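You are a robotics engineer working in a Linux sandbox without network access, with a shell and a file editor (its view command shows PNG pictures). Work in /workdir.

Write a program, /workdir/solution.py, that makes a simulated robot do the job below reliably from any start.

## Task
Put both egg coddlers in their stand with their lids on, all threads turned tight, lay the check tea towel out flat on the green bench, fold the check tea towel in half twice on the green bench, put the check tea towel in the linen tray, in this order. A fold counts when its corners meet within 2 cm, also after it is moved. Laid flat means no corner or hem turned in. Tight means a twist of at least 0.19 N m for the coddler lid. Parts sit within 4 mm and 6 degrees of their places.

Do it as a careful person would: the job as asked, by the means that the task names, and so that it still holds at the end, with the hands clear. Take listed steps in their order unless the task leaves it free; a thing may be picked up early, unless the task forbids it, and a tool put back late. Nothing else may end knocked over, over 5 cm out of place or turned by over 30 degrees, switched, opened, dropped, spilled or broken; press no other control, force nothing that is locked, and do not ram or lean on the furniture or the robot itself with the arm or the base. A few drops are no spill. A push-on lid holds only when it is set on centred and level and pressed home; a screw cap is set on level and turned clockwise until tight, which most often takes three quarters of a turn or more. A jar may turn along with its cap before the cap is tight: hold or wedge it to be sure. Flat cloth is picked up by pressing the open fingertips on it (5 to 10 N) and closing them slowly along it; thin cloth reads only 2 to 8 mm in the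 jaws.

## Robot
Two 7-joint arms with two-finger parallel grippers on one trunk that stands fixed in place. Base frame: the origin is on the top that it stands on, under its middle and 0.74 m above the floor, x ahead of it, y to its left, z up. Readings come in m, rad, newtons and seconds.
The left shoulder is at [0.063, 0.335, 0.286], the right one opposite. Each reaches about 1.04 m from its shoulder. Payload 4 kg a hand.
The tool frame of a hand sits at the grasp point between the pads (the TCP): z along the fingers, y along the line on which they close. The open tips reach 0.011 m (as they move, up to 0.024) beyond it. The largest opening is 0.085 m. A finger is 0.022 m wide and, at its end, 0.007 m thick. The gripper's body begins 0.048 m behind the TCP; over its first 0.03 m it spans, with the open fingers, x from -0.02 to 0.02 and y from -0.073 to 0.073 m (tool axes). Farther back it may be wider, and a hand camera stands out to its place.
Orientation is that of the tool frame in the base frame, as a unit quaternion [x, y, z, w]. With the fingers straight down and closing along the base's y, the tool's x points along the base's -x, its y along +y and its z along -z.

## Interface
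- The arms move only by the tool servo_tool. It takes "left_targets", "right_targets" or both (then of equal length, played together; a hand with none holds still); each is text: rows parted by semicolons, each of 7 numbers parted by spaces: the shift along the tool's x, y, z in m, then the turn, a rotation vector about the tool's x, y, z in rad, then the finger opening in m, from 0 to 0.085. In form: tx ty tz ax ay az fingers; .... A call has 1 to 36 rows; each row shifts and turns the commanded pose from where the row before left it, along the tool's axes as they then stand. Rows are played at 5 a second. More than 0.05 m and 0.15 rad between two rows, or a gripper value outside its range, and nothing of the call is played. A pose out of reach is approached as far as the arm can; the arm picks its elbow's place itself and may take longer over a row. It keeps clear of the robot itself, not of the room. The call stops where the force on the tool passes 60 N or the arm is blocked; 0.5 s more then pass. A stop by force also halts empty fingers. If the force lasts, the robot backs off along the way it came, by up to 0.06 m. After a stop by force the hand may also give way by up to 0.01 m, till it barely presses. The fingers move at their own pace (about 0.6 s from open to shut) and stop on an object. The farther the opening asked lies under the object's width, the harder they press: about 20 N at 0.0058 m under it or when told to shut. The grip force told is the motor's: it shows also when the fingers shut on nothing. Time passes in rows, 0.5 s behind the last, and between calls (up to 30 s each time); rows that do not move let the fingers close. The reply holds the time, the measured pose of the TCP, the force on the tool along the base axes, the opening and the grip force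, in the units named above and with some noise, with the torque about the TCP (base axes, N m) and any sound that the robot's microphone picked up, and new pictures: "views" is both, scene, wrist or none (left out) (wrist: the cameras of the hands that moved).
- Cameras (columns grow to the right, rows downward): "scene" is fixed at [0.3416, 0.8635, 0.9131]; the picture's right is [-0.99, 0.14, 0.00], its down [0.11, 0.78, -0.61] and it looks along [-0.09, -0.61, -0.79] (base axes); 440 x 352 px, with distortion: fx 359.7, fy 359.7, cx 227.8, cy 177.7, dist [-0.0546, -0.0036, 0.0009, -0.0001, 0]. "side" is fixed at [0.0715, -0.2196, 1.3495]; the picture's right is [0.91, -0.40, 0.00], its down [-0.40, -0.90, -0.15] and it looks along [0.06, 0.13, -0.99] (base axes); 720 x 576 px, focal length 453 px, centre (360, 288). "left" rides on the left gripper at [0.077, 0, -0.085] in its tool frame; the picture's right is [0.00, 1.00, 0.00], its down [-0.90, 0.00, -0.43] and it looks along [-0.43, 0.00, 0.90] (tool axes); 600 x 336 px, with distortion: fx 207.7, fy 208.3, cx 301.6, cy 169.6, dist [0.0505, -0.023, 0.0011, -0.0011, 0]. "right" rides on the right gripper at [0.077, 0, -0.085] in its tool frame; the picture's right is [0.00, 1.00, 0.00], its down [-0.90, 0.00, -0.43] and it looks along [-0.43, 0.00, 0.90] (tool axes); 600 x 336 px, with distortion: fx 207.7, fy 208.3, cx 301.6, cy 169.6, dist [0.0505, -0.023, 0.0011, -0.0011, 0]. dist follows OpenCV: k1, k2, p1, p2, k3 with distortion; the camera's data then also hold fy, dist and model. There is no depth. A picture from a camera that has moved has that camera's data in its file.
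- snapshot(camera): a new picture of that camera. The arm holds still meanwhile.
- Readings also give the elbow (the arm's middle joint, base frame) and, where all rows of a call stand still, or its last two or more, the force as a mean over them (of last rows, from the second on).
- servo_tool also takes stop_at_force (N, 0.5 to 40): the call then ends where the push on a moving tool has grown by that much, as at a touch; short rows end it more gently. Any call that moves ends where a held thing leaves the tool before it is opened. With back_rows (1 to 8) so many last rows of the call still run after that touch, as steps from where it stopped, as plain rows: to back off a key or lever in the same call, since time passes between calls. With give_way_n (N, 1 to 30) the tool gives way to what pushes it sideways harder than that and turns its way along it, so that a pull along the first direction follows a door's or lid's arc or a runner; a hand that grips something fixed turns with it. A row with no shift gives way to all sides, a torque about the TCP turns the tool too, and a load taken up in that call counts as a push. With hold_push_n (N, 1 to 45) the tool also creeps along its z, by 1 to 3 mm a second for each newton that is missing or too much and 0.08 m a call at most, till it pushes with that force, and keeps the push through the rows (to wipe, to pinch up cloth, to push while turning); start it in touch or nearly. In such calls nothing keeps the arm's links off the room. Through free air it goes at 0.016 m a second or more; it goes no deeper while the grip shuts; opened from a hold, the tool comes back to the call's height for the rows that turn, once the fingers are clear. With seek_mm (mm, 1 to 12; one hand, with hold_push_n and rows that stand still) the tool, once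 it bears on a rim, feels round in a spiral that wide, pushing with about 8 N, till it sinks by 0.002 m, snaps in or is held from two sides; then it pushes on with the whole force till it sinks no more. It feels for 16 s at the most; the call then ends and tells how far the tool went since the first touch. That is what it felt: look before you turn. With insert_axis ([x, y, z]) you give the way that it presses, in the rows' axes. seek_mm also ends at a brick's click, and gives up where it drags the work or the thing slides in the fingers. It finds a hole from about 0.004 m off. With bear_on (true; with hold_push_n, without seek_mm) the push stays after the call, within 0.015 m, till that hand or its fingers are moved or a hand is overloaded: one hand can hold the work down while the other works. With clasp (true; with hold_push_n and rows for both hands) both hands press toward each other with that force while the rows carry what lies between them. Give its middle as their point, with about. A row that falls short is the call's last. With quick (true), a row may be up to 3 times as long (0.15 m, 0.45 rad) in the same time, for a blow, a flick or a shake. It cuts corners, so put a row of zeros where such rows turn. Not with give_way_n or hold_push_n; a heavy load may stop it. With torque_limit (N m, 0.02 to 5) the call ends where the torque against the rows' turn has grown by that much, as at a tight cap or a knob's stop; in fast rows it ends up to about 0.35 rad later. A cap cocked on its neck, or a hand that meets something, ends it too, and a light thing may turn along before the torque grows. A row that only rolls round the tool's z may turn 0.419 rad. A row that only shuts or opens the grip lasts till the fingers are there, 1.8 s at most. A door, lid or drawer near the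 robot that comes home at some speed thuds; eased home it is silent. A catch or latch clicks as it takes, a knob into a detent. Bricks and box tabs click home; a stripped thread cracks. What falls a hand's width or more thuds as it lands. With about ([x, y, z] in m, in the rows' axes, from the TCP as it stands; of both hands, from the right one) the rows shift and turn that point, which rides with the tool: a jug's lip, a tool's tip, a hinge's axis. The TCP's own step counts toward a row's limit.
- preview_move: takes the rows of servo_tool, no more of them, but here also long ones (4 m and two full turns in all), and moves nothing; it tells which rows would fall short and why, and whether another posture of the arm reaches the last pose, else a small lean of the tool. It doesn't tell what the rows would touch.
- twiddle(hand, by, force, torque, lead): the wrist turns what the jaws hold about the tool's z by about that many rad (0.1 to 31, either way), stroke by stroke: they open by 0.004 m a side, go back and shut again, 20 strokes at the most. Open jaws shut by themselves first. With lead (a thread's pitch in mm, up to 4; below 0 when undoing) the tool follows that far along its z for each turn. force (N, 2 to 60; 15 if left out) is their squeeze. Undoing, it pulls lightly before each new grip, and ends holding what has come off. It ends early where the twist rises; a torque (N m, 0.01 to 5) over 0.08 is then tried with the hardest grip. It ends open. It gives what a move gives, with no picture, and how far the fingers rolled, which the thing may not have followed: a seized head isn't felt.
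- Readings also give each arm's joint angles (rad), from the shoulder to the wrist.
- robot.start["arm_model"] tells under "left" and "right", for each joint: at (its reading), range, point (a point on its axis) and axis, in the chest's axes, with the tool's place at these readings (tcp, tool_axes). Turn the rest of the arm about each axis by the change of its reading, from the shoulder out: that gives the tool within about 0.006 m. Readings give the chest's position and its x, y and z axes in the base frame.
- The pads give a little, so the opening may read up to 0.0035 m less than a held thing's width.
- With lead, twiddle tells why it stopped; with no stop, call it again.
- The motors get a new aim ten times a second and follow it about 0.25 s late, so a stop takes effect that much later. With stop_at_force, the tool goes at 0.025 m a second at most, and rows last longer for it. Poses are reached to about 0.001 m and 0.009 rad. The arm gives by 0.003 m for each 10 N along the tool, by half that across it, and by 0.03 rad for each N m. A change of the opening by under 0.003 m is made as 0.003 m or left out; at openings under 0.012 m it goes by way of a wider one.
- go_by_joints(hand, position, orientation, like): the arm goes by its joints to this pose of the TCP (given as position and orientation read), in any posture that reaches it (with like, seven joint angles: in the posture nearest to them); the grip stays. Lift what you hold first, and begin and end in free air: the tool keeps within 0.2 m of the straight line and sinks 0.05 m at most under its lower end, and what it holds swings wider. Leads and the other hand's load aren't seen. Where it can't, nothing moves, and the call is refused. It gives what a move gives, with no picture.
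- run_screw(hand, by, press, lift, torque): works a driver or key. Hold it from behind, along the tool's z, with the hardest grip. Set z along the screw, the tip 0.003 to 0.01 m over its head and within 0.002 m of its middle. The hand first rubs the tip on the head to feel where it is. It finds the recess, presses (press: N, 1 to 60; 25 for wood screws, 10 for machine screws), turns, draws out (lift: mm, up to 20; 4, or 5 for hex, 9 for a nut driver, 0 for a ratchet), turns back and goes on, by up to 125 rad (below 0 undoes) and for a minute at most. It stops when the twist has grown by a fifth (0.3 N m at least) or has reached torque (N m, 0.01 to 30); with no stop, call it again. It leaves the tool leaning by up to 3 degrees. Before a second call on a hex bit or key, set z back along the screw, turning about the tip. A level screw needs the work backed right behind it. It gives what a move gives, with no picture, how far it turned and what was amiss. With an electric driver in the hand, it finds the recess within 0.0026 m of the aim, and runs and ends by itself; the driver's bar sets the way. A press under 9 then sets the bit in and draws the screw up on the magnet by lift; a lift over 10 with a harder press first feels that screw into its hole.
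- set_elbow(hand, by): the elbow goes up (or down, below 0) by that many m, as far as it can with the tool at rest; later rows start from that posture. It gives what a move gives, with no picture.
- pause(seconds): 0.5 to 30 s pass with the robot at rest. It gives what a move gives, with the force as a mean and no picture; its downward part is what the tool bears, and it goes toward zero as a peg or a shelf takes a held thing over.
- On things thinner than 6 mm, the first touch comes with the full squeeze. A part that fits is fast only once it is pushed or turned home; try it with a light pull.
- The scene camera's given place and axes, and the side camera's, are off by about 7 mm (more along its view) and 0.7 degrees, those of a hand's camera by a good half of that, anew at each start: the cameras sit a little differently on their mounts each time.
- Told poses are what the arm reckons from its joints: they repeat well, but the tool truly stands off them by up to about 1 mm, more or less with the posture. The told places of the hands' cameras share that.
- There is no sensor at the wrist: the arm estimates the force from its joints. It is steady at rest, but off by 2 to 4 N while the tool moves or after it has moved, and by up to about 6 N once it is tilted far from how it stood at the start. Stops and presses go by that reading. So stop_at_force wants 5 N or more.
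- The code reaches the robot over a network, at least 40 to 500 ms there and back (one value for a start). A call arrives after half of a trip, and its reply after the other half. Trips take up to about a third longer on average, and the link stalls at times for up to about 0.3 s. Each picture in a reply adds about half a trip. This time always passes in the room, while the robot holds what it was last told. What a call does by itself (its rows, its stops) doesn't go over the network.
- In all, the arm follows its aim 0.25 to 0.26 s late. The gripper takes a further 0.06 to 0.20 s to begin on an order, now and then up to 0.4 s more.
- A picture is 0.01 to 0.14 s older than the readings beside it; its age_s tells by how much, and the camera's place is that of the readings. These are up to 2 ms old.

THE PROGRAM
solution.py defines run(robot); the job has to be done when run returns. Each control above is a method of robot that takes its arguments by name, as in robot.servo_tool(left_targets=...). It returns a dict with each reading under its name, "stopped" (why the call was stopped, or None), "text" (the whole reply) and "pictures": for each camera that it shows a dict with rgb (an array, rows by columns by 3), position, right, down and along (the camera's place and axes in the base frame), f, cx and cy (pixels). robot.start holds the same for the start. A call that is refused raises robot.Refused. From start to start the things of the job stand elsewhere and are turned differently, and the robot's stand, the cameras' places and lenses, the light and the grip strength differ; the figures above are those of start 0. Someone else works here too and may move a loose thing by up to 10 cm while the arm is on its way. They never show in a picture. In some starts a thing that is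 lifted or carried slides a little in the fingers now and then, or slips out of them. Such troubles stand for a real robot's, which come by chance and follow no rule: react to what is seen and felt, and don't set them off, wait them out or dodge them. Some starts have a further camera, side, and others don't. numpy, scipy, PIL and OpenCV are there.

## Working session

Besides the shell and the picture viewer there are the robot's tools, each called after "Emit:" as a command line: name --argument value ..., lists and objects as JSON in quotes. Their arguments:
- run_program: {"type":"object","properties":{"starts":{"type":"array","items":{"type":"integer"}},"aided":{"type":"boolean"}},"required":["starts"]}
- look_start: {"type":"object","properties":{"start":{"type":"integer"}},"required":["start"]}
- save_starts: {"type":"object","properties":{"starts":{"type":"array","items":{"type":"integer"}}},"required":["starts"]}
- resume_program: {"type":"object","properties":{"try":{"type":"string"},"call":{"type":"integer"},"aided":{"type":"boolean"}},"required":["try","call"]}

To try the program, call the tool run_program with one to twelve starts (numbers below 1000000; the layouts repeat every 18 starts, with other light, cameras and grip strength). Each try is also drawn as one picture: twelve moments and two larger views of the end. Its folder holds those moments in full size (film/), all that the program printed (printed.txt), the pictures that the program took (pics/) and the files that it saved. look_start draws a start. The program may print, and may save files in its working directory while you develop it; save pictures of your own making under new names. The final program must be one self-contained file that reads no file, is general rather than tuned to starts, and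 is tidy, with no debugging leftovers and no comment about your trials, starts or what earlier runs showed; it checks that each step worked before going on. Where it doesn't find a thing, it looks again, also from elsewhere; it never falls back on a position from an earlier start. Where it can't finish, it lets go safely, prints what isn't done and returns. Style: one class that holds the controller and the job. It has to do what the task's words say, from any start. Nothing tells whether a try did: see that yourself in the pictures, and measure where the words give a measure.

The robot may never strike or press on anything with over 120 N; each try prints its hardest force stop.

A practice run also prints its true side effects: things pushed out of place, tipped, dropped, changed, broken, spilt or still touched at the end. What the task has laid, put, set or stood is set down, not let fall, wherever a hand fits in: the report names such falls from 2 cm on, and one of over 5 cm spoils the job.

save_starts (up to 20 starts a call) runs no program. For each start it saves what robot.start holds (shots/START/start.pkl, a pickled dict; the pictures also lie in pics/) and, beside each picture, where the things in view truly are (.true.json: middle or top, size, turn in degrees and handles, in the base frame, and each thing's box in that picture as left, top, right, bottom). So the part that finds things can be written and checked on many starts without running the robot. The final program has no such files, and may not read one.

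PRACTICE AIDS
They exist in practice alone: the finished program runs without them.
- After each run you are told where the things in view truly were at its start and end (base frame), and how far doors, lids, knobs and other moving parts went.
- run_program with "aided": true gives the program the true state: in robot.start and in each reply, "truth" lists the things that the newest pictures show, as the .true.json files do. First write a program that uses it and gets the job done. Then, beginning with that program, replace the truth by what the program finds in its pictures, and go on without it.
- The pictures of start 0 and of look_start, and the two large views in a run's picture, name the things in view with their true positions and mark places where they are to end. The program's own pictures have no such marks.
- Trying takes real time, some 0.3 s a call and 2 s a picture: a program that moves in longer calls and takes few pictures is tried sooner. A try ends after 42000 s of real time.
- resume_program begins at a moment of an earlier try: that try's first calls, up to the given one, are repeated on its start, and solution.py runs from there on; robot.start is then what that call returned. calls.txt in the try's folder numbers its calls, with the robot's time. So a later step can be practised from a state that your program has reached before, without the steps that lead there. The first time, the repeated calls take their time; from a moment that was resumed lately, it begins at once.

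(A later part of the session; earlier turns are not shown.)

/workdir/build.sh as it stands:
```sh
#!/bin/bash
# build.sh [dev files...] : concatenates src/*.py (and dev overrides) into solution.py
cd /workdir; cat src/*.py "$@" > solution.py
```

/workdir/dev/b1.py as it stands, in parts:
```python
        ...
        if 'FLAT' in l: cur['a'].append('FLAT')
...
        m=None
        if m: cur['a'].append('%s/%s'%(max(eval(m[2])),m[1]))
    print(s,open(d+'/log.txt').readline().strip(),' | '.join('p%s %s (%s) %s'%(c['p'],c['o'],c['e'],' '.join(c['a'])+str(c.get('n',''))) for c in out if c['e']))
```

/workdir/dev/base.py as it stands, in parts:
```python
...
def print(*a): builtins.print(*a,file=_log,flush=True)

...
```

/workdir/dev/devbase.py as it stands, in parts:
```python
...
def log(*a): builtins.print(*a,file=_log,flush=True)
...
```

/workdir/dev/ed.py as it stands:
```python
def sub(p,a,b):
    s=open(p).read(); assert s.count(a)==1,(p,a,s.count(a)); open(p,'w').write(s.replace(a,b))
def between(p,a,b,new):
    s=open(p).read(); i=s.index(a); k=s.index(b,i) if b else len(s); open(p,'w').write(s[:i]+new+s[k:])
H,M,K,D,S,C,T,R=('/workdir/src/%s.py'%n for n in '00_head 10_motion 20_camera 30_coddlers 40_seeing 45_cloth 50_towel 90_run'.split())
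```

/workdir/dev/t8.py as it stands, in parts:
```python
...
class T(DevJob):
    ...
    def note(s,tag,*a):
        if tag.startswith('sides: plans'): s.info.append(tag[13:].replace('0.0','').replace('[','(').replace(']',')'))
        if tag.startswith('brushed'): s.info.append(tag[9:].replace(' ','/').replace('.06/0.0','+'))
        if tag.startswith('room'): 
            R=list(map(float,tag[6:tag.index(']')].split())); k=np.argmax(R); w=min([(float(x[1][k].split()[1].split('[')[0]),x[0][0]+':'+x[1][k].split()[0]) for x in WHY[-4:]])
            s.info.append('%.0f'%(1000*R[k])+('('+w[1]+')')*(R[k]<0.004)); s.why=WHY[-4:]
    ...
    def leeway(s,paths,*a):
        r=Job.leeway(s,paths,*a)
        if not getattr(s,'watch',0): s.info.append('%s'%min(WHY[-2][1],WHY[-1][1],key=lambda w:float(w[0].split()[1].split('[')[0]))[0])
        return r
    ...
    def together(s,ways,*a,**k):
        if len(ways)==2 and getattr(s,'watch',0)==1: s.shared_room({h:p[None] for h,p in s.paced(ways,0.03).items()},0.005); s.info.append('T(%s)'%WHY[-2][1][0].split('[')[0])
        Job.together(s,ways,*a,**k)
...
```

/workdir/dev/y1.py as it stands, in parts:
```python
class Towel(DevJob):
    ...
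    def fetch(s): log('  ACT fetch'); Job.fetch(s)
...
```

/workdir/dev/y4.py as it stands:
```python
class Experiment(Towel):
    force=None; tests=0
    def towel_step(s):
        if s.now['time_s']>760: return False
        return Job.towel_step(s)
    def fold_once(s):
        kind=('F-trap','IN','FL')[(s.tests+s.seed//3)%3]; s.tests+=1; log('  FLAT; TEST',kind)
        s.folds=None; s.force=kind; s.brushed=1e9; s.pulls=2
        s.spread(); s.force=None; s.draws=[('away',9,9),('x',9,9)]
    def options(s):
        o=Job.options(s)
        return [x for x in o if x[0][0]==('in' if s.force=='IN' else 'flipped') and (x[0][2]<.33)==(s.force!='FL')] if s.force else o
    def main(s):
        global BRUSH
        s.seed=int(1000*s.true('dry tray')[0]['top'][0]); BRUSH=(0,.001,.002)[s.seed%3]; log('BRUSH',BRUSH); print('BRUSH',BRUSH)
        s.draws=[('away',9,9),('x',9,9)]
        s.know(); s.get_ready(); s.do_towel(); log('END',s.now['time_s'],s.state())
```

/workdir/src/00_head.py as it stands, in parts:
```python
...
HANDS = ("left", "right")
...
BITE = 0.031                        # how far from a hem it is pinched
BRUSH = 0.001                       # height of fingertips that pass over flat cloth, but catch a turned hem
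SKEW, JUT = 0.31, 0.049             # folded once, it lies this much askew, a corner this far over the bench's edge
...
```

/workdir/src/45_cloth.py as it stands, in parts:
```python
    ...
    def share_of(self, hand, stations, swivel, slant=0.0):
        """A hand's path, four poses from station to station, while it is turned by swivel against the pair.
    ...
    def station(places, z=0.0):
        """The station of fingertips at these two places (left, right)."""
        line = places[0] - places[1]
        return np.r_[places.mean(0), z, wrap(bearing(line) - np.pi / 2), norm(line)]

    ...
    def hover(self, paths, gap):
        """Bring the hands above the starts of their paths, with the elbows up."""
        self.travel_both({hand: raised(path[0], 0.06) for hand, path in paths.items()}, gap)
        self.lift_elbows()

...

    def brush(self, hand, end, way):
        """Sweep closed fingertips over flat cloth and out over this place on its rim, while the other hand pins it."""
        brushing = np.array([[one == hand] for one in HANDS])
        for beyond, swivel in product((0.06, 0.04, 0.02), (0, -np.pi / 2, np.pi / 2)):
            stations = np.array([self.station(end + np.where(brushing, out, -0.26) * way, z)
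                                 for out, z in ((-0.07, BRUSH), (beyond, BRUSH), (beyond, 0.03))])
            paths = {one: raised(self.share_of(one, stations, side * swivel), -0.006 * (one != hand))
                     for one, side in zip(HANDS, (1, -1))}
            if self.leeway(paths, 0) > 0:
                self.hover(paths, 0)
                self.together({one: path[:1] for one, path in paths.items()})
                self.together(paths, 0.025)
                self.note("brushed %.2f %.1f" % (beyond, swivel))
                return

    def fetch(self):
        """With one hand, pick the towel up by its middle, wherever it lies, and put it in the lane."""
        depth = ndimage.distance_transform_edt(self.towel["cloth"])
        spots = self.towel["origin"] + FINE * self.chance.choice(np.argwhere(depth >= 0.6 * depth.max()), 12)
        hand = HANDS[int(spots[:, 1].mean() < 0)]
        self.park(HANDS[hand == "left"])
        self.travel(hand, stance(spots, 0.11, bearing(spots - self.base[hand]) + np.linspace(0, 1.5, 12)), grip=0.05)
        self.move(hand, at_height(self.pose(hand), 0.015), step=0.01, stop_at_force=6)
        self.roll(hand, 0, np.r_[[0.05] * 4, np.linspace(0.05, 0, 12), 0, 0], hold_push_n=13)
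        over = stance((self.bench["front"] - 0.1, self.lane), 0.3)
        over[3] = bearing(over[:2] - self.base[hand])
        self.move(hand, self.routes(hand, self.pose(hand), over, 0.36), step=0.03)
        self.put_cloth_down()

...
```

```bash
cd /workdir; sed -i "s/        m=re.search(r'brush (\\\\d+) (\\\\\[.\*\\\\\])',l)/        m=None/" dev/b1.py; python3 - <<'E'
p='/workdir/dev/b1.py'; t=open(p).read()
t=t.replace("        if 'reverse' in l: cur['a'].append('rev')","        if 'PRINT' in l: cur['a'].append('!!'+l[20:40].strip())\n        if 'brushed' in l: cur['n']=cur.get('n',0)+1")
t=t.replace("' '.join(c['a']))","' '.join(c['a'])+str(c.get('n','')))")
t=t.replace("print(s,","print(s,open(d+'/log.txt').readline().strip(),")
t=t.replace("flipped","F")
open(p,'w').write(t)
E
python3 dev/b1.py 042 | sed 's/flipped/F/g'
```

```text
306 BRUSH 0 p14 0.24 (-175,-218,-116,-221 s42) shake | p16 0.38 (-160,-52,-212,-25 s15) F38c2 | p18 0.53 (-84,-131,-57,18 s90) in40c1 | p20 0.61 (-72,-102,-17,3 s107) F30c2 | p22 0.83 (16,-116,12,-119 s5) in32c1 | p24 0.89 (-23,2,-33,-12 s18) brush6 | p26 0.85 (-36,-3,-17,-36 s28) away42c2 | p28 0.83 (-90,-7,-88,2 s14) drag | p30 1.0 (2,0,1,-3 s9) brush4 | p32 0.46 (-22,-321,-1,-97 s66) in27c1 | p34 0.81 (2,-119,6,-118 s16) in32c1 | p36 0.93 (-31,-1,-7,-9 s12) brush5 | p38 0.93 (-34,-4,11,-21 s13) away42c2 | p40 0.8 (-93,-8,-98,0 s9) drag | p42 1.0 (-1,-1,2,0 s8) FLAT F42c2 | p44 0.89 (-32,2,-34,-6 s8) !!the hands were held3 | p46 0.36 (-12,-256,14,-264 s59) in29c2
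308 BRUSH 0.001 p18 0.23 (-117,-236,-159,-213 s88) shake | p20 0.14 (-181,-310,-144,-288 s25) shake | p22 0.25 (-106,-184,-110,-302 s53) shake | p24 0.14 (-191,-317,-146,-285 s42) shake | p26 0.23 (-139,-165,-174,-293 s42) shake | p28 0.37 (-194,8,-144,-39 s60) in21c0 | p30 0.38 (-97,-149,-99,-178 s71) in22c1 | p32 0.69 (5,-118,36,-108 s78) in28c1 | p34 0.9 (70,-116,54,-135 s15) in37c1 | p36 0.96 (-5,-5,-33,0 s17) !!the hands were held | p38 0.41 (11,-161,-111,-190 s73) F25c1 | p40 0.88 (-34,-3,-44,-13 s12) brush5 | p42 0.98 (-2,-4,-4,-11 s9) brush4 | p44 0.98 (-2,-6,-4,-11 s9) away41c2 | p46 0.97 (-7,-8,-13,0 s9) !!the hands were held3 | p48 0.5 (-63,-131,-104,-66 s82) F24c2
310 BRUSH 0.002 p17 0.26 (-144,-202,-118,-191 s79) shake | p19 0.59 (-109,-40,-124,-28 s16) F38c2 | p21 0.9 (-35,-4,-31,-4 s7) brush5 | p23 0.89 (-35,-7,-32,-4 s7) away42c2 | p25 0.78 (-86,-7,-94,-2 s7) drag | p27 1.0 (-1,-7,3,-2 s7) FLAT F30c2 | p29 0.9 (48,-121,43,-116 s6) in36c1 | p31 0.97 (-10,-3,-5,-12 s11) brush3 | p33 0.98 (-12,-8,-1,-14 s10) away41c2 | p35 0.77 (-91,-8,-94,-4 s6) drag | p37 1.0 (-4,-6,2,-4 s7) FLAT in31c2 in30c2 | p39 0.93 (57,-120,61,-119 s12) in36c1 | p41 0.97 (-15,-5,-3,-4 s8) brush6 | p43 0.99 (-9,-4,1,-4 s10) away42c2 | p45 0.78 (-93,-5,-92,-4 s5) drag | p47 1.0 (-6,-6,3,-2 s9) FLAT F41c2 | p49 0.89 (-37,-2,-32,-8 s8) brush5 | p51 0.89 (-38,-4,-31,-7 s7) away42c2 | p53 0.79 (-87,-7,-90,-2 s6) drag
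311 BRUSH 0 p18 0.26 (-139,-195,-137,-218 s58) shake | p20 0.26 (-139,-194,-128,-222 s58) shake | p22 0.27 (-135,-189,-119,-221 s68) shake | p24 0.56 (-70,-127,-97,9 s50) F24c1 | p26 0.74 (77,-231,358,-106 s394) in38c2 F38c2 | p28 0.81 (-47,-35,-20,-48 s12) brush9 | p30 0.9 (-8,-36,2,-44 s5) brush5 | p32 0.91 (-11,-34,-1,-35 s6) F38c2 | p34 0.84 (-40,-33,-31,-21 s12) brush9 | p36 0.9 (-78,6,16,-6 s26) away42c2 | p38 0.77 (-93,-5,-90,-2 s9) drag | p40 0.99 (0,-2,2,0 s8) FLAT in31c2 | p42 0.99 (119,-117,101,-116 s16) away41c2 | p44 0.79 (-98,-3,-95,-1 s7) drag | p46 1.0 (2,0,4,0 s7) FLAT F42c2 | p48 0.89 (-31,0,-30,-1 s7) brush5
312 BRUSH 0.001 p18 0.27 (-123,-180,-150,-222 s50) shake | p20 0.52 (-60,-162,-114,14 s40) F23c1 | p22 0.64 (123,-379,90,-150 s109) away39c2 | p24 0.76 (-101,-22,-90,3 s12) drag | p26 0.99 (2,-5,2,-5 s8) FLAT in31c2 in31c2 | p28 0.98 (112,-118,105,-123 s8) away42c2 | p30 0.79 (-97,-2,-91,-5 s6) drag | p32 1.0 (2,-3,3,0 s5) FLAT F42c2 | p34 0.94 (-42,-28,-42,5 s31) brush9 | p36 0.98 (-11,-8,-20,0 s7) drag | p38 1.0 (2,-5,0,0 s6) FLAT F31c2 F31c2 | p40 0.93 (87,-118,86,-118 s6) away39c2 | p42 0.71 (-92,-33,-93,-49 s6) in36c1 | p44 0.91 (-8,-36,0,-36 s10) brush7 | p46 0.98 (-7,-7,1,-2 s8) FLAT in31c2 | p48 0.99 (115,-121,110,-117 s10) away41c2 | p50 0.78 (-93,-4,-91,-6 s9) drag | p52 0.99 (0,-5,3,-1 s8) FLAT F42c2
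314 BRUSH 0.001 p18 0.31 (-114,-176,-78,-216 s91) shake | p20 0.62 (-112,2,-121,-20 s13) away43c2 | p22 0.77 (-95,-3,-93,-10 s4) drag | p24 0.99 (0,-2,-2,-2 s7) FLAT F42c2 | p26 0.89 (-34,-1,-33,-5 s7) brush6 | p28 0.96 (-6,-5,2,-31 s13) brush8 | p30 0.96 (-7,-4,2,-27 s12) away41c2 | p32 0.79 (-90,-6,-93,-2 s4) drag | p34 1.0 (1,2,1,-2 s6) FLAT F30c2 | p36 0.93 (86,-115,85,-120 s5) in39c2 | p38 0.91 (-7,-27,-5,-37 s7) brush8 | p40 1.0 (-2,-4,-2,0 s8) FLAT in31c2 | p42 0.99 (112,-117,111,-117 s8) away42c2 in42c2 | p44 0.98 (-5,-1,-16,-7 s12) brush6 | p46 0.95 (2,0,-18,-25 s16) away42c2
315 BRUSH 0 p18 0.25 (-96,-249,-136,-219 s58) shake | p20 0.59 (-83,-17,25,291 s429) in25c1 | p22 0.98 (112,-118,111,-118 s10) in41c1 | p24 0.98 (-6,-2,-2,3 s9) FLAT F30c2 | p26 0.93 (88,-119,87,-115 s6) in39c2 | p28 0.84 (-32,-34,-26,-31 s8) brush9 | p30 0.29 (-151,-221,-62,-232 s32) shake | p32 0.37 (-185,-131,-52,-171 s41) shake | p34 0.55 (-90,-63,-33,-51 s109) in28c2 | p36 0.54 (-88,-69,-32,-54 s121) in26c1 | p38 0.87 (104,-151,108,-154 s18) away41c2 in41c2 | p40 0.96 (-20,-4,-4,2 s9) !!the hands were held3 | p42 0.67 (-26,-140,-35,-21 s58) F28c1 | p44 0.92 (86,-119,88,-114 s11) away39c2 in39c2
316 BRUSH 0.001 p18 0.27 (-133,-206,-106,-218 s73) shake | p20 0.41 (-99,-240,-133,-41 s39) F26c0 | p22 0.7 (-53,-45,-52,-68 s48) brush9 | p24 0.86 (-2,16,-18,-67 s59) brush9 | p26 0.87 (5,13,-18,-63 s61) away42c2 | p28 0.82 (-93,-6,-89,0 s9) drag | p30 0.99 (2,1,2,-4 s6) FLAT in31c2 | p32 0.9 (36,-119,40,-115 s9) in35c1 | p34 0.97 (-9,-5,-6,0 s8) FLAT F41c2 | p36 0.98 (-12,-6,-6,4 s7) brush6 | p38 1.0 (-7,-2,-2,2 s5) FLAT F30c2 | p40 0.88 (32,-116,32,-115 s7) in34c1 | p42 0.85 (-16,-33,-40,-34 s21) brush10 | p44 0.56 (-87,-146,-26,-100 s39) in25c1
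319 BRUSH 0.002 p18 0.25 (-131,-228,-140,-230 s51) shake | p20 0.54 (-88,-180,-68,37 s50) F21c1 | p22 0.6 (84,-350,99,-176 s74) in39c2 | p24 0.92 (-8,-38,-3,-30 s11) brush7 | p26 0.99 (-5,-4,-3,-10 s8) brush4 | p28 1.0 (-5,-4,-2,-11 s9) away42c2 | p30 0.79 (-95,-8,-95,-2 s6) drag | p32 1.0 (-1,-9,0,-1 s7) FLAT in30c2 in30c2 | p34 0.99 (105,-120,110,-121 s11) away41c2 | p36 0.79 (-99,-4,-96,-4 s5) drag | p38 1.0 (-2,-8,0,-2 s7) FLAT F42c2 | p40 0.9 (-41,1,-32,-6 s8) brush6 | p42 0.9 (-38,-2,-31,-6 s8) away42c2 | p44 0.79 (-93,-5,-96,-1 s5) drag | p46 1.0 (-2,-2,3,-2 s5) FLAT F30c2 F31c2 | p48 0.94 (85,-119,90,-120 s7) away39c2 | p50 0.91 (90,-127,83,-125 s8) in39c2 | p52 0.96 (-10,3,-13,-21 s12) brush9
320 BRUSH 0.001 p17 0.25 (-140,-232,-88,-220 s69) shake | p19 0.64 (-82,-1,-127,-18 s14) away42c2 | p21 0.77 (-91,-7,-101,-4 s7) drag | p23 1.0 (0,-4,0,-3 s7) FLAT F30c2 | p25 0.78 (-6,-120,-7,-118 s7) in30c1 | p27 0.77 (-33,-95,5,-69 s25) F33c2 | p29 0.69 (-38,-90,-52,-80 s15) in27c1 | p31 0.77 (0,-119,6,-124 s10) in31c0 | p33 0.88 (-17,7,-4,-71 s15) away41c2 | p35 0.71 (-104,0,-136,-6 s28) drag | p37 0.93 (-5,2,-39,-2 s23) !!the hands were held1 | p39 0.56 (-48,-136,-19,-70 s110) F26c1 F27c1 | p41 0.75 (-16,-116,-20,-130 s8) F30c1 | p43 0.72 (-60,-72,-35,-63 s11) F35c2 | p45 0.78 (-52,-29,-30,-41 s17) brush7
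321 BRUSH 0.002 p18 0.23 (-141,-220,-141,-243 s58) shake | p20 0.23 (-154,-215,-139,-240 s68) shake | p22 0.42 (-167,-56,-169,-40 s15) F36c2 | p24 0.42 (-169,-57,-168,-44 s12) F36c2 | p26 0.54 (-209,-18,-26,0 s44) in42c0 | p28 0.58 (-94,-134,-16,36 s94) F27c1 | p30 0.89 (71,-112,72,-127 s13) in35c1 | p32 0.82 (-28,-50,-15,-42 s24) brush9 | p34 0.49 (47,-187,55,-196 s140) shake | p36 0.5 (-66,-74,-65,68 s139) F36c1 | p38 0.73 (-90,-45,-39,-26 s16) F39c2 | p40 0.89 (-36,0,-34,-10 s10) brush5 | p42 0.87 (-33,-3,-33,-20 s11) away42c2 | p44 0.78 (-101,-6,-89,0 s7) drag
322 BRUSH 0 p18 0.27 (-156,-175,-133,-186 s71) shake | p20 0.55 (-70,-154,-90,37 s52) in25c1 F25c1 shake | p22 0.62 (-27,-46,-144,-17 s31) F39c2 | p24 0.53 (-80,-127,-85,14 s63) in21c1 | p26 0.68 (-12,-142,20,-175 s25) in32c1 | p28 0.94 (-7,-1,-20,-11 s40) !!the hands were held2 | p30 0.36 (-102,-245,-41,-198 s49) shake | p32 0.43 (-74,-53,-24,-250 s49) F31c1 | p34 0.68 (-32,-155,-14,-47 s46) F31c1 | p36 0.74 (-34,-52,-56,-62 s13) brush9 | p38 0.93 (-13,4,-4,-25 s61) brush8 | p40 0.95 (-12,3,-7,-10 s62) brush3 | p42 0.94 (-10,-3,-10,-12 s63) away42c2
```

```bash
cd /workdir; for s in 306 308 315 320 322; do echo "== $s"; grep -B9 "PRINT Trying" runs/042_start$s/log.txt | grep -v "room\|sides" | cut -c1-230 | head -9; done; echo; grep -A12 "VIEW pics 30" runs/042_start306/log.txt | cut -c1-200;  grep -A16 "VIEW pics 32" runs/042_start321/log.txt | cut -c1-200
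```

```text
== 306
[256] 680s brushed 0.06 0.0 [0.202 0.128 0.056 1.038 0.006 0.047] 0.0000 F[-3.  0. -1.] [ 0.476 -0.036  0.045  1.036 -0.007  0.004] 0.0000 F[ 0. -2. -1.]
[260] 690s brushed 0.06 0.0 [ 0.475  0.034  0.045 -1.043 -0.004 -0.005] 0.0000 F[-2.  2.  0.] [ 0.202 -0.127  0.056 -1.037 -0.001 -0.047] 0.0000 F[ 0. -0. -0.]
[263] 699s brushed 0.06 0.0 [ 0.218  0.258  0.058  0.788 -0.248  0.195] 0.0000 F[-3. -0. -1.] [ 0.437  0.031  0.046  0.786 -0.002  0.001] 0.0000 F[1. 1. 0.]
[267] 711s short [ 0.422 -0.045  0.045  0.756 -0.03   0.001] 0.0000 F[-18. -15.  -2.] [ 0.226 -0.243  0.059 -2.369  0.254  0.003] 0.0000 F[18. 16. -2.]
[269] 713s short [ 0.431 -0.039  0.05   0.769 -0.012 -0.002] 0.0000 F[-22. -20.   1.] [ 0.234 -0.245  0.056 -2.363  0.241  0.033] 0.0000 F[22. 23. -0.]
  [271] stopped: stopped in row 2 (right hand): the arm was blocked; the commanded pose is now the measured one
[271] 715s short [ 0.431 -0.04   0.05   0.769 -0.029 -0.001] 0.0000 F[-10.  -8.  -2.] [ 0.252 -0.242  0.054 -2.357  0.19   0.056] 0.0000 F[ 8.  9. -1.]
PRINT Trying again: the hands were held up.
== 308
  [171] stopped: stopped in row 4 (right hand): the force on the tool changed by as much as was asked; the commanded pose now l
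[171] 503s hang [ 0.379  0.134  0.335 -1.574  0.008  0.   ] 0.0027 F[-1. -2.  1.] [ 0.378 -0.226  0.334  1.582  0.004  0.001] 0.0024 F[2. 4. 0.]
[174] 513s laid [ 0.228  0.13   0.03  -1.576 -0.004  0.004] 0.0027 F[-1. -5.  1.] [ 0.23  -0.225  0.033  1.571 -0.152  0.149] 0.0024 F[1. 3. 0.]
[179] 520s VIEW pics 36 [[497,146,1],[194,136,11],[180,-277,1],[486,-274,18]] open 0.96 top 0.02
[184] 529s short [ 0.165  0.057  0.057  1.016 -0.006 -0.045] 0.0000 F[ 19. -13.  -2.] [ 0.407 -0.1    0.043  1.004 -0.014  0.037] 0.0000 F[-18.  13.   2.]
  [186] stopped: stopped in row 2 (left hand): the arm was blocked; the commanded pose is now the measured one
[186] 532s short [ 0.178  0.046  0.06   1.009 -0.017 -0.105] 0.0000 F[ 9. -6. -1.] [ 0.414 -0.101  0.048  1.002 -0.008  0.023] 0.0000 F[-8.  6. -0.]
PRINT Trying again: the hands were held up.
--
== 315
[232] 654s VIEW pics 40 [[535,-237,6],[233,-227,1],[230,191,1],[539,192,2]] open 0.96 top 0.017
[236] 663s brushed 0.06 0.0 [0.183 0.111 0.058 1.02  0.001 0.05 ] 0.0000 F[-0. -1. -0.] [ 0.455 -0.055  0.044  1.019 -0.002 -0.003] 0.0000 F[-1. -2.  2.]
[239] 673s brushed 0.06 0.0 [ 0.461  0.013  0.045 -1.024 -0.004  0.003] 0.0000 F[-1. -2. -0.] [ 0.188 -0.151  0.057 -1.024  0.097 -0.095] 0.0000 F[-0.  0.  2.]
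[243] 685s brushed 0.06 1.6 [ 0.194  0.235  0.057  2.356  0.35  -0.001] 0.0000 F[-1. -0.  0.] [ 0.415  0.014  0.045 -0.775 -0.002 -0.001] 0.0000 F[ 0. -0.  1.]
[246] 696s short [ 0.406 -0.069  0.046 -0.78  -0.004 -0.038] 0.0000 F[-19. -21.   2.] [ 0.22  -0.285  0.058 -0.775 -0.44  -0.016] 0.0000 F[18. 20.  1.]
  [247] stopped: stopped in row 2 (left hand): the arm was blocked; the commanded pose is now the measured one
[247] 697s short [ 0.397 -0.077  0.052 -0.735 -0.008 -0.08 ] 0.0000 F[ -9. -11.   1.] [ 0.219 -0.286  0.059 -0.78  -0.442 -0.025] 0.0000 F[8. 9. 1.]
PRINT Trying again: the hands were held up.
== 320
  ACT drag
[165] 504s pressed [ 0.178  0.224  0.027 -0.003 -0.298  0.143] 0.0000 F[ 1. -2.  6.] [ 0.173 -0.144  0.026 -0.003 -0.096 -0.098] 0.0000 F[2. 2. 6.]
[169] 509s VIEW pics 37 [[459,-160,1],[174,-141,1],[180,253,4],[432,271,1]] open 0.93 top 0.016
[173] 520s brushed 0.06 0.0 [0.109 0.164 0.057 1.069 0.151 0.247] 0.0000 F[ 0. -1. -1.] [ 0.384  0.014  0.046  1.068 -0.003 -0.005] 0.0000 F[-1. -1. -2.]
[177] 534s short [ 0.357  0.074  0.045 -1.034 -0.01  -0.031] 0.0000 F[-22. -14.   2.] [ 0.123 -0.076  0.058 -1.026 -0.062 -0.09 ] 0.0000 F[23. 12. -3.]
  [178] stopped: stopped in row 2 (right hand): the arm was blocked; the commanded pose is now the measured one
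[178] 536s short [ 0.365  0.078  0.049 -1.015 -0.002 -0.017] 0.0000 F[-8. -7.  1.] [ 0.141 -0.068  0.056 -1.012 -0.059 -0.014] 0.0000 F[8. 4. 2.]
PRINT Trying again: the hands were held up.
== 322
[121] 319s VIEW pics 28 [[445,-138,1],[137,-128,1],[217,221,1],[454,285,1]] open 0.94 top 0.026
[124] 332s brushed 0.06 1.6 [ 0.106  0.194  0.06   2.602  0.398 -0.094] 0.0000 F[-0. -1. -2.] [ 0.373  0.037  0.046 -0.534  0.001 -0.002] 0.0000 F[-0.  0. -1.]
[127] 342s brushed 0.06 0.0 [ 0.366  0.11   0.046 -1.052 -0.002 -0.004] 0.0000 F[ 1. -0. -3.] [ 0.094 -0.05   0.058 -1.046 -0.147 -0.143] 0.0000 F[0. 0. 0.]
[133] 361s short [ 0.314  0.035  0.044  0.745 -0.026  0.006] 0.0000 F[-15. -14.  -2.] [ 0.104 -0.16   0.059 -2.387  0.315  0.044] 0.0000 F[15. 14. -0.]
[135] 363s short [ 0.32   0.039  0.05   0.756 -0.012  0.003] 0.0000 F[-22. -19.  -2.] [ 0.102 -0.158  0.057 -2.387  0.31   0.029] 0.0000 F[21. 19.  1.]
  [136] stopped: stopped in row 1 (right hand): the arm was blocked; the commanded pose is now the measured one
[136] 365s short [ 0.318  0.038  0.05   0.747 -0.017  0.005] 0.0000 F[-9. -8. -1.] [ 0.107 -0.146  0.054 -2.387  0.275  0.019] 0.0000 F[8. 8. 0.]
PRINT Trying again: the hands were held up.

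[152] 408s VIEW pics 30 [[246,-213,12],[558,-211,8],[554,221,5],[254,202,1]] open 1.0 top 0.012
   sides [ 0.0015  0.0001  0.0009 -0.0034] stray 0.0098
   sides [ 0.0015  0.0001  0.0009 -0.0034] stray 0.0098
[155] 417s brushed 0.02 1.6 [ 0.231  0.226  0.057  2.369  0.198 -0.004] 0.0000 F[ 0. -0. -2.] [ 0.428  0.034  0.045 -0.775 -0.    -0.004] 0.0000 F[-0.  1. -2.]
[158] 426s brushed 0.06 1.6 [ 0.427 -0.028  0.043  0.797  0.     0.006] 0.0000 F[-2.  2. -0.] [ 0.209 -0.254  0.059 -2.346  0.293 -0.043] 0.0000 F[ 0. -0. -0.]
[162] 435s brushed 0.06 0.0 [ 0.602  0.267  0.056 -0.769  0.002  0.001] 0.0000 F[-1.  1. -3.] [ 0.378  0.037  0.044 -0.769  0.001 -0.002] 0.0000 F[ 2.  1. -0.]
[165] 443s brushed 0.06 0.0 [ 0.377 -0.028  0.043  0.797  0.002  0.006] 0.0000 F[ 0.  2. -1.] [ 0.608 -0.254  0.056  0.799  0.004  0.005] 0.0000 F[ 2. -0.  1.]
  ACT brush
[168] 447s VIEW pics 32 [[224,-127,11],[531,-143,9],[500,78,3],[344,152,1]] open 0.46 top 0.042
   sides [-0.0222 -0.3213 -0.001  -0.097 ] stray 0.0664
   hems [(27, 0, 1), (28, 0, 1), (12, 1, 0)]
   sides: ACT hem 27 c1 [ 0.2649 -0.1421] [ 0.5233 -0.144 ] in
   room [-0.0845 -0.0845 -0.003   0.0144] twist [9.4856 9.9267 6.2966 6.7377]
[140] 421s VIEW pics 32 [[230,-229,9],[538,-195,3],[538,145,7],[231,132,2]] open 0.82 top 0.028
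   sides [-0.0279 -0.0502 -0.0153 -0.0425] stray 0.0245
   sides [-0.0279 -0.0502 -0.0153 -0.0425] stray 0.0245
[144] 432s brushed 0.06 0.0 [ 0.196  0.054  0.058  1.056 -0.007 -0.012] 0.0000 F[ 6. -5. -4.] [ 0.464 -0.1    0.045  1.05  -0.004  0.016] 0.0000 F[-6.  4. -2.]
[148] 444s brushed 0.06 0.0 [ 0.47   0.011  0.048 -0.99  -0.003  0.001] 0.0000 F[-0. -2. -2.] [ 0.202 -0.161  0.057 -0.993  0.099 -0.094] 0.0000 F[ 2.  1. -1.]
[152] 453s brushed 0.06 0.0 [ 0.433 -0.057  0.048 -0.743  0.001 -0.002] 0.0000 F[ 2. -3. -1.] [ 0.224 -0.293  0.059 -0.747 -0.248 -0.201] 0.0000 F[ 1. -1. -1.]
[155] 461s brushed 0.06 0.0 [ 0.329  0.204  0.056  0.04  -0.002 -0.002] 0.0000 F[-0. -2. -2.] [ 0.341 -0.114  0.048  0.048  0.002 -0.004] 0.0000 F[ 1.  0. -3.]
[158] 469s brushed 0.06 0.0 [ 0.331  0.015  0.046  0.044  0.002 -0.002] 0.0000 F[ 2. -1. -2.] [ 0.347 -0.305  0.056  0.046 -0.002  0.004] 0.0000 F[-1. -1. -2.]
[161] 477s brushed 0.06 0.0 [ 0.448  0.206  0.056  0.04  -0.002  0.   ] 0.0000 F[ 1. -1. -3.] [ 0.462 -0.113  0.049  0.038 -0.006  0.   ] 0.0000 F[ 1. -0. -0.]
[164] 485s brushed 0.06 0.0 [ 0.447  0.02   0.048  0.042 -0.006  0.   ] 0.0000 F[ 0. -1. -2.] [ 0.462 -0.302  0.057  0.038  0.004  0.002] 0.0000 F[ 1.  0. -1.]
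[167] 493s brushed 0.06 0.0 [ 0.582  0.191  0.056 -0.75  -0.004 -0.006] 0.0000 F[ 0. -0. -2.] [ 0.362 -0.041  0.048 -0.756  0.003 -0.001] 0.0000 F[ 2.  1. -4.]
[171] 503s brushed 0.06 0.0 [ 0.355 -0.061  0.048  0.832  0.002 -0.001] 0.0000 F[ 0. -3. -1.] [ 0.59  -0.278  0.056  0.827  0.003 -0.003] 0.0000 F[ 3.  2. -3.]
  ACT brush
[174] 507s VIEW pics 34 [[74,-120,26],[165,-48,36],[432,81,5],[219,144,1]] open 0.49 top 0.038
   sides [ 0.0469 -0.1872  0.0547 -0.1961] stray 0.1401
   hems [(15, 1, 0)]
  ACT shake
```

```bash
cd /workdir; python3 dev/v5.py 042 306:30 306:32 315:28 315:30 316:42 316:44 321:32 321:34 310:49 310:51 319:40 319:42
```

```text
(no output)
```

View /workdir/view/a.png

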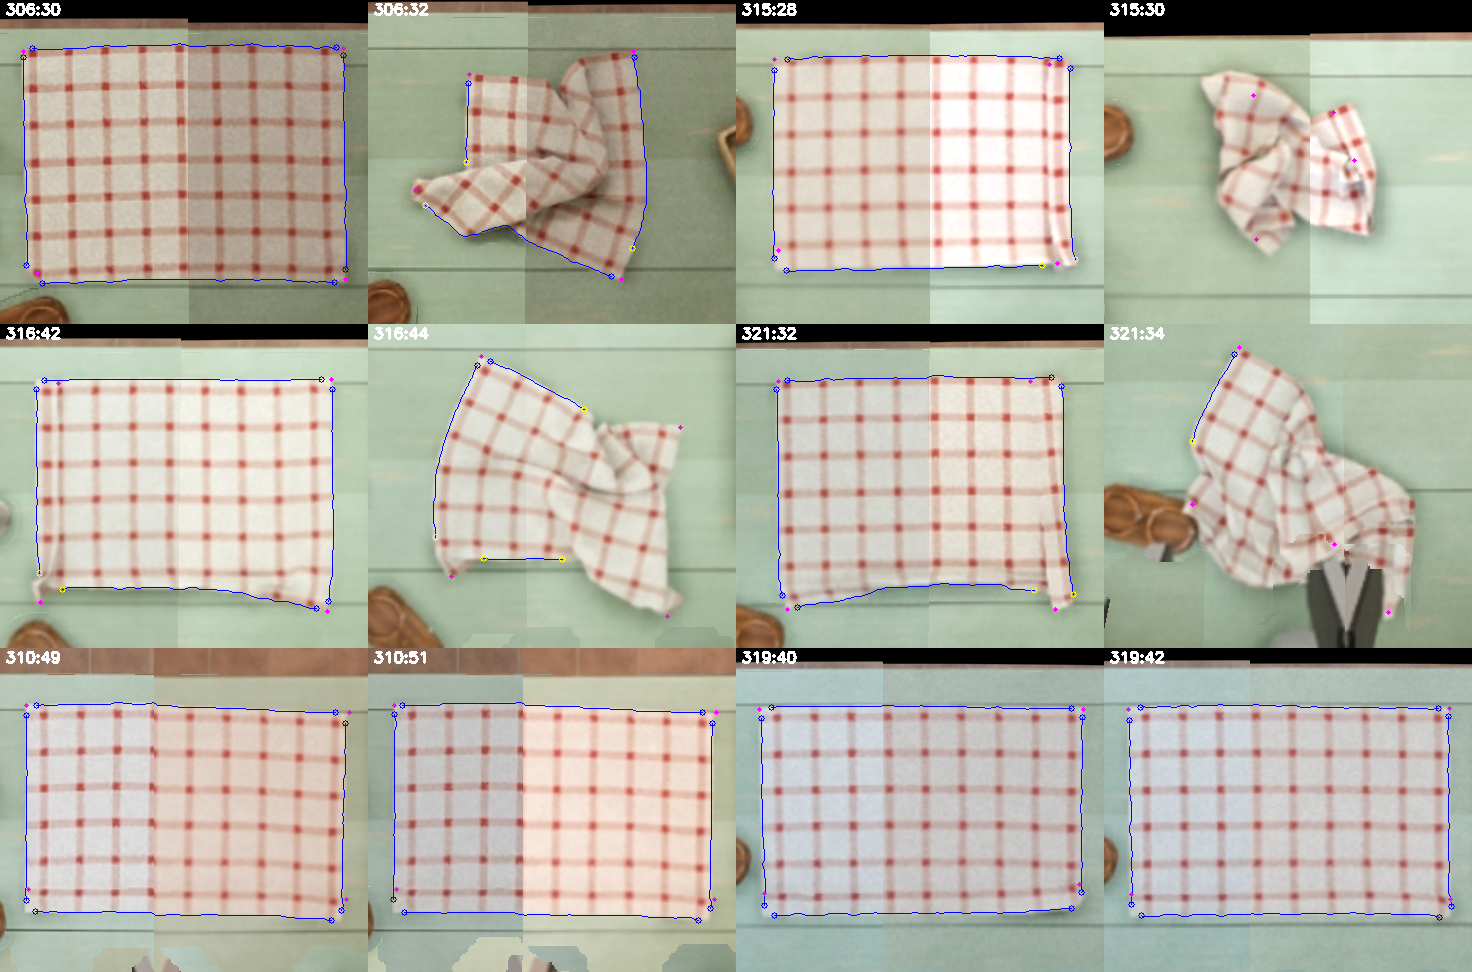

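```bash
cd /workdir; cat > /tmp/e.py <<'E'
exec(open('/workdir/dev/ed.py').read())
between(C,'    def brush(self, hand, end, way):','    def fetch(self):','''    def brush(self, hand, end, way, gap=0.012):
        """Sweep the fingertips over flat cloth and out over this place on its rim, while the other hand pins it.

        The fingers are parted a little, so that no cloth can be caught between them.
        """
        brushing = np.array([[one == hand] for one in HANDS])
        for beyond, swivel in product((0.06, 0.04, 0.02), (0, -np.pi / 2, np.pi / 2)):
            stations = np.array([self.station(end + np.where(brushing, out, -0.26) * way, z)
                                 for out, z in ((-0.07, BRUSH), (beyond, BRUSH), (beyond, 0.03))])
            paths = {one: self.share_of(one, stations, side * swivel) for one, side in zip(HANDS, (1, -1))}
            for one, path in paths.items():
                path[:, 2] += gap / 2 * abs(np.sin(path[:, 5])) - 0.005 * (one != hand)
            if self.leeway(paths, gap) > 0:
                self.hover(paths, gap)
                self.together({one: path[:1] for one, path in paths.items()})
                self.note("pinned")
                self.together(paths, 0.025)
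                self.note("brushed %.2f %.1f" % (beyond, swivel))
                return

''')
sub(H,'BRUSH = 0.001                       # height','BRUSH = 0.0007                      # height')
E
python3 /tmp/e.py; python3 - <<'E'
p='/workdir/dev/y4.py'; t=open(p).read()
t=t.replace("BRUSH=(0,.001,.002)[s.seed%3]","BRUSH=(0.0002,.001)[s.seed%2]").replace(">760",">640").replace("; print('BRUSH',BRUSH)","").replace("s.seed//3","s.seed//2")
t=t.replace("('F-trap','IN','FL')[(s.tests+s.seed//2)%3]","('F-trap','FL')[(s.tests+s.seed//2)%2]")
open(p,'w').write(t)
E
./build.sh dev/devbase.py; python3 dev/t8.py 1 5 14 17 | sed -e 's/ tray.*| ly/ | ly/' -e 's/| pull.*//' | cut -c1-160; ./build.sh dev/devbase.py dev/y1.py dev/y4.py
```

```text
1 ok sim 661 cpu 17 | ly + + + + .02/1.6 .04/0.0 + .04/0.0 + + | flat + + + + .02/1.6 .04/0.0 + .04/1.6 + + joint@3/9 0.007[ 0.2  0.5  0.   2.5  0.   0.2 -0.2] 
5 ok sim 629 cpu 17 | ly + + .02/1.6 + + .02/1.6 + .02/1.6 + + | flat + + .02/1.6 + + .02/1.6 + .02/1.6 + + joint@4/9 0.008[-0.1  0.5 -0.   2.5  0.   0.1  0.1] 
14 ok sim 658 cpu 16 | ly + + + + + .02/1.6 + .02/1.6 + + | flat + + + + + .02/1.6 + .02/1.6 + + joint@8/9 0.007[ 0.6  0.6 -0.1  2.5 -0.1  0.4 -0.6] 
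17 ok sim 683 cpu 23 | ly + + .02/1.6 + + .02/1.6 + .02/1.6 + + | flat + + .02/1.6 + + .02/1.6 + .02/1.6 + + joint@5/9 0.008[-0.4  0.5 -0.   2.5  0.   0.3  0.3]
```

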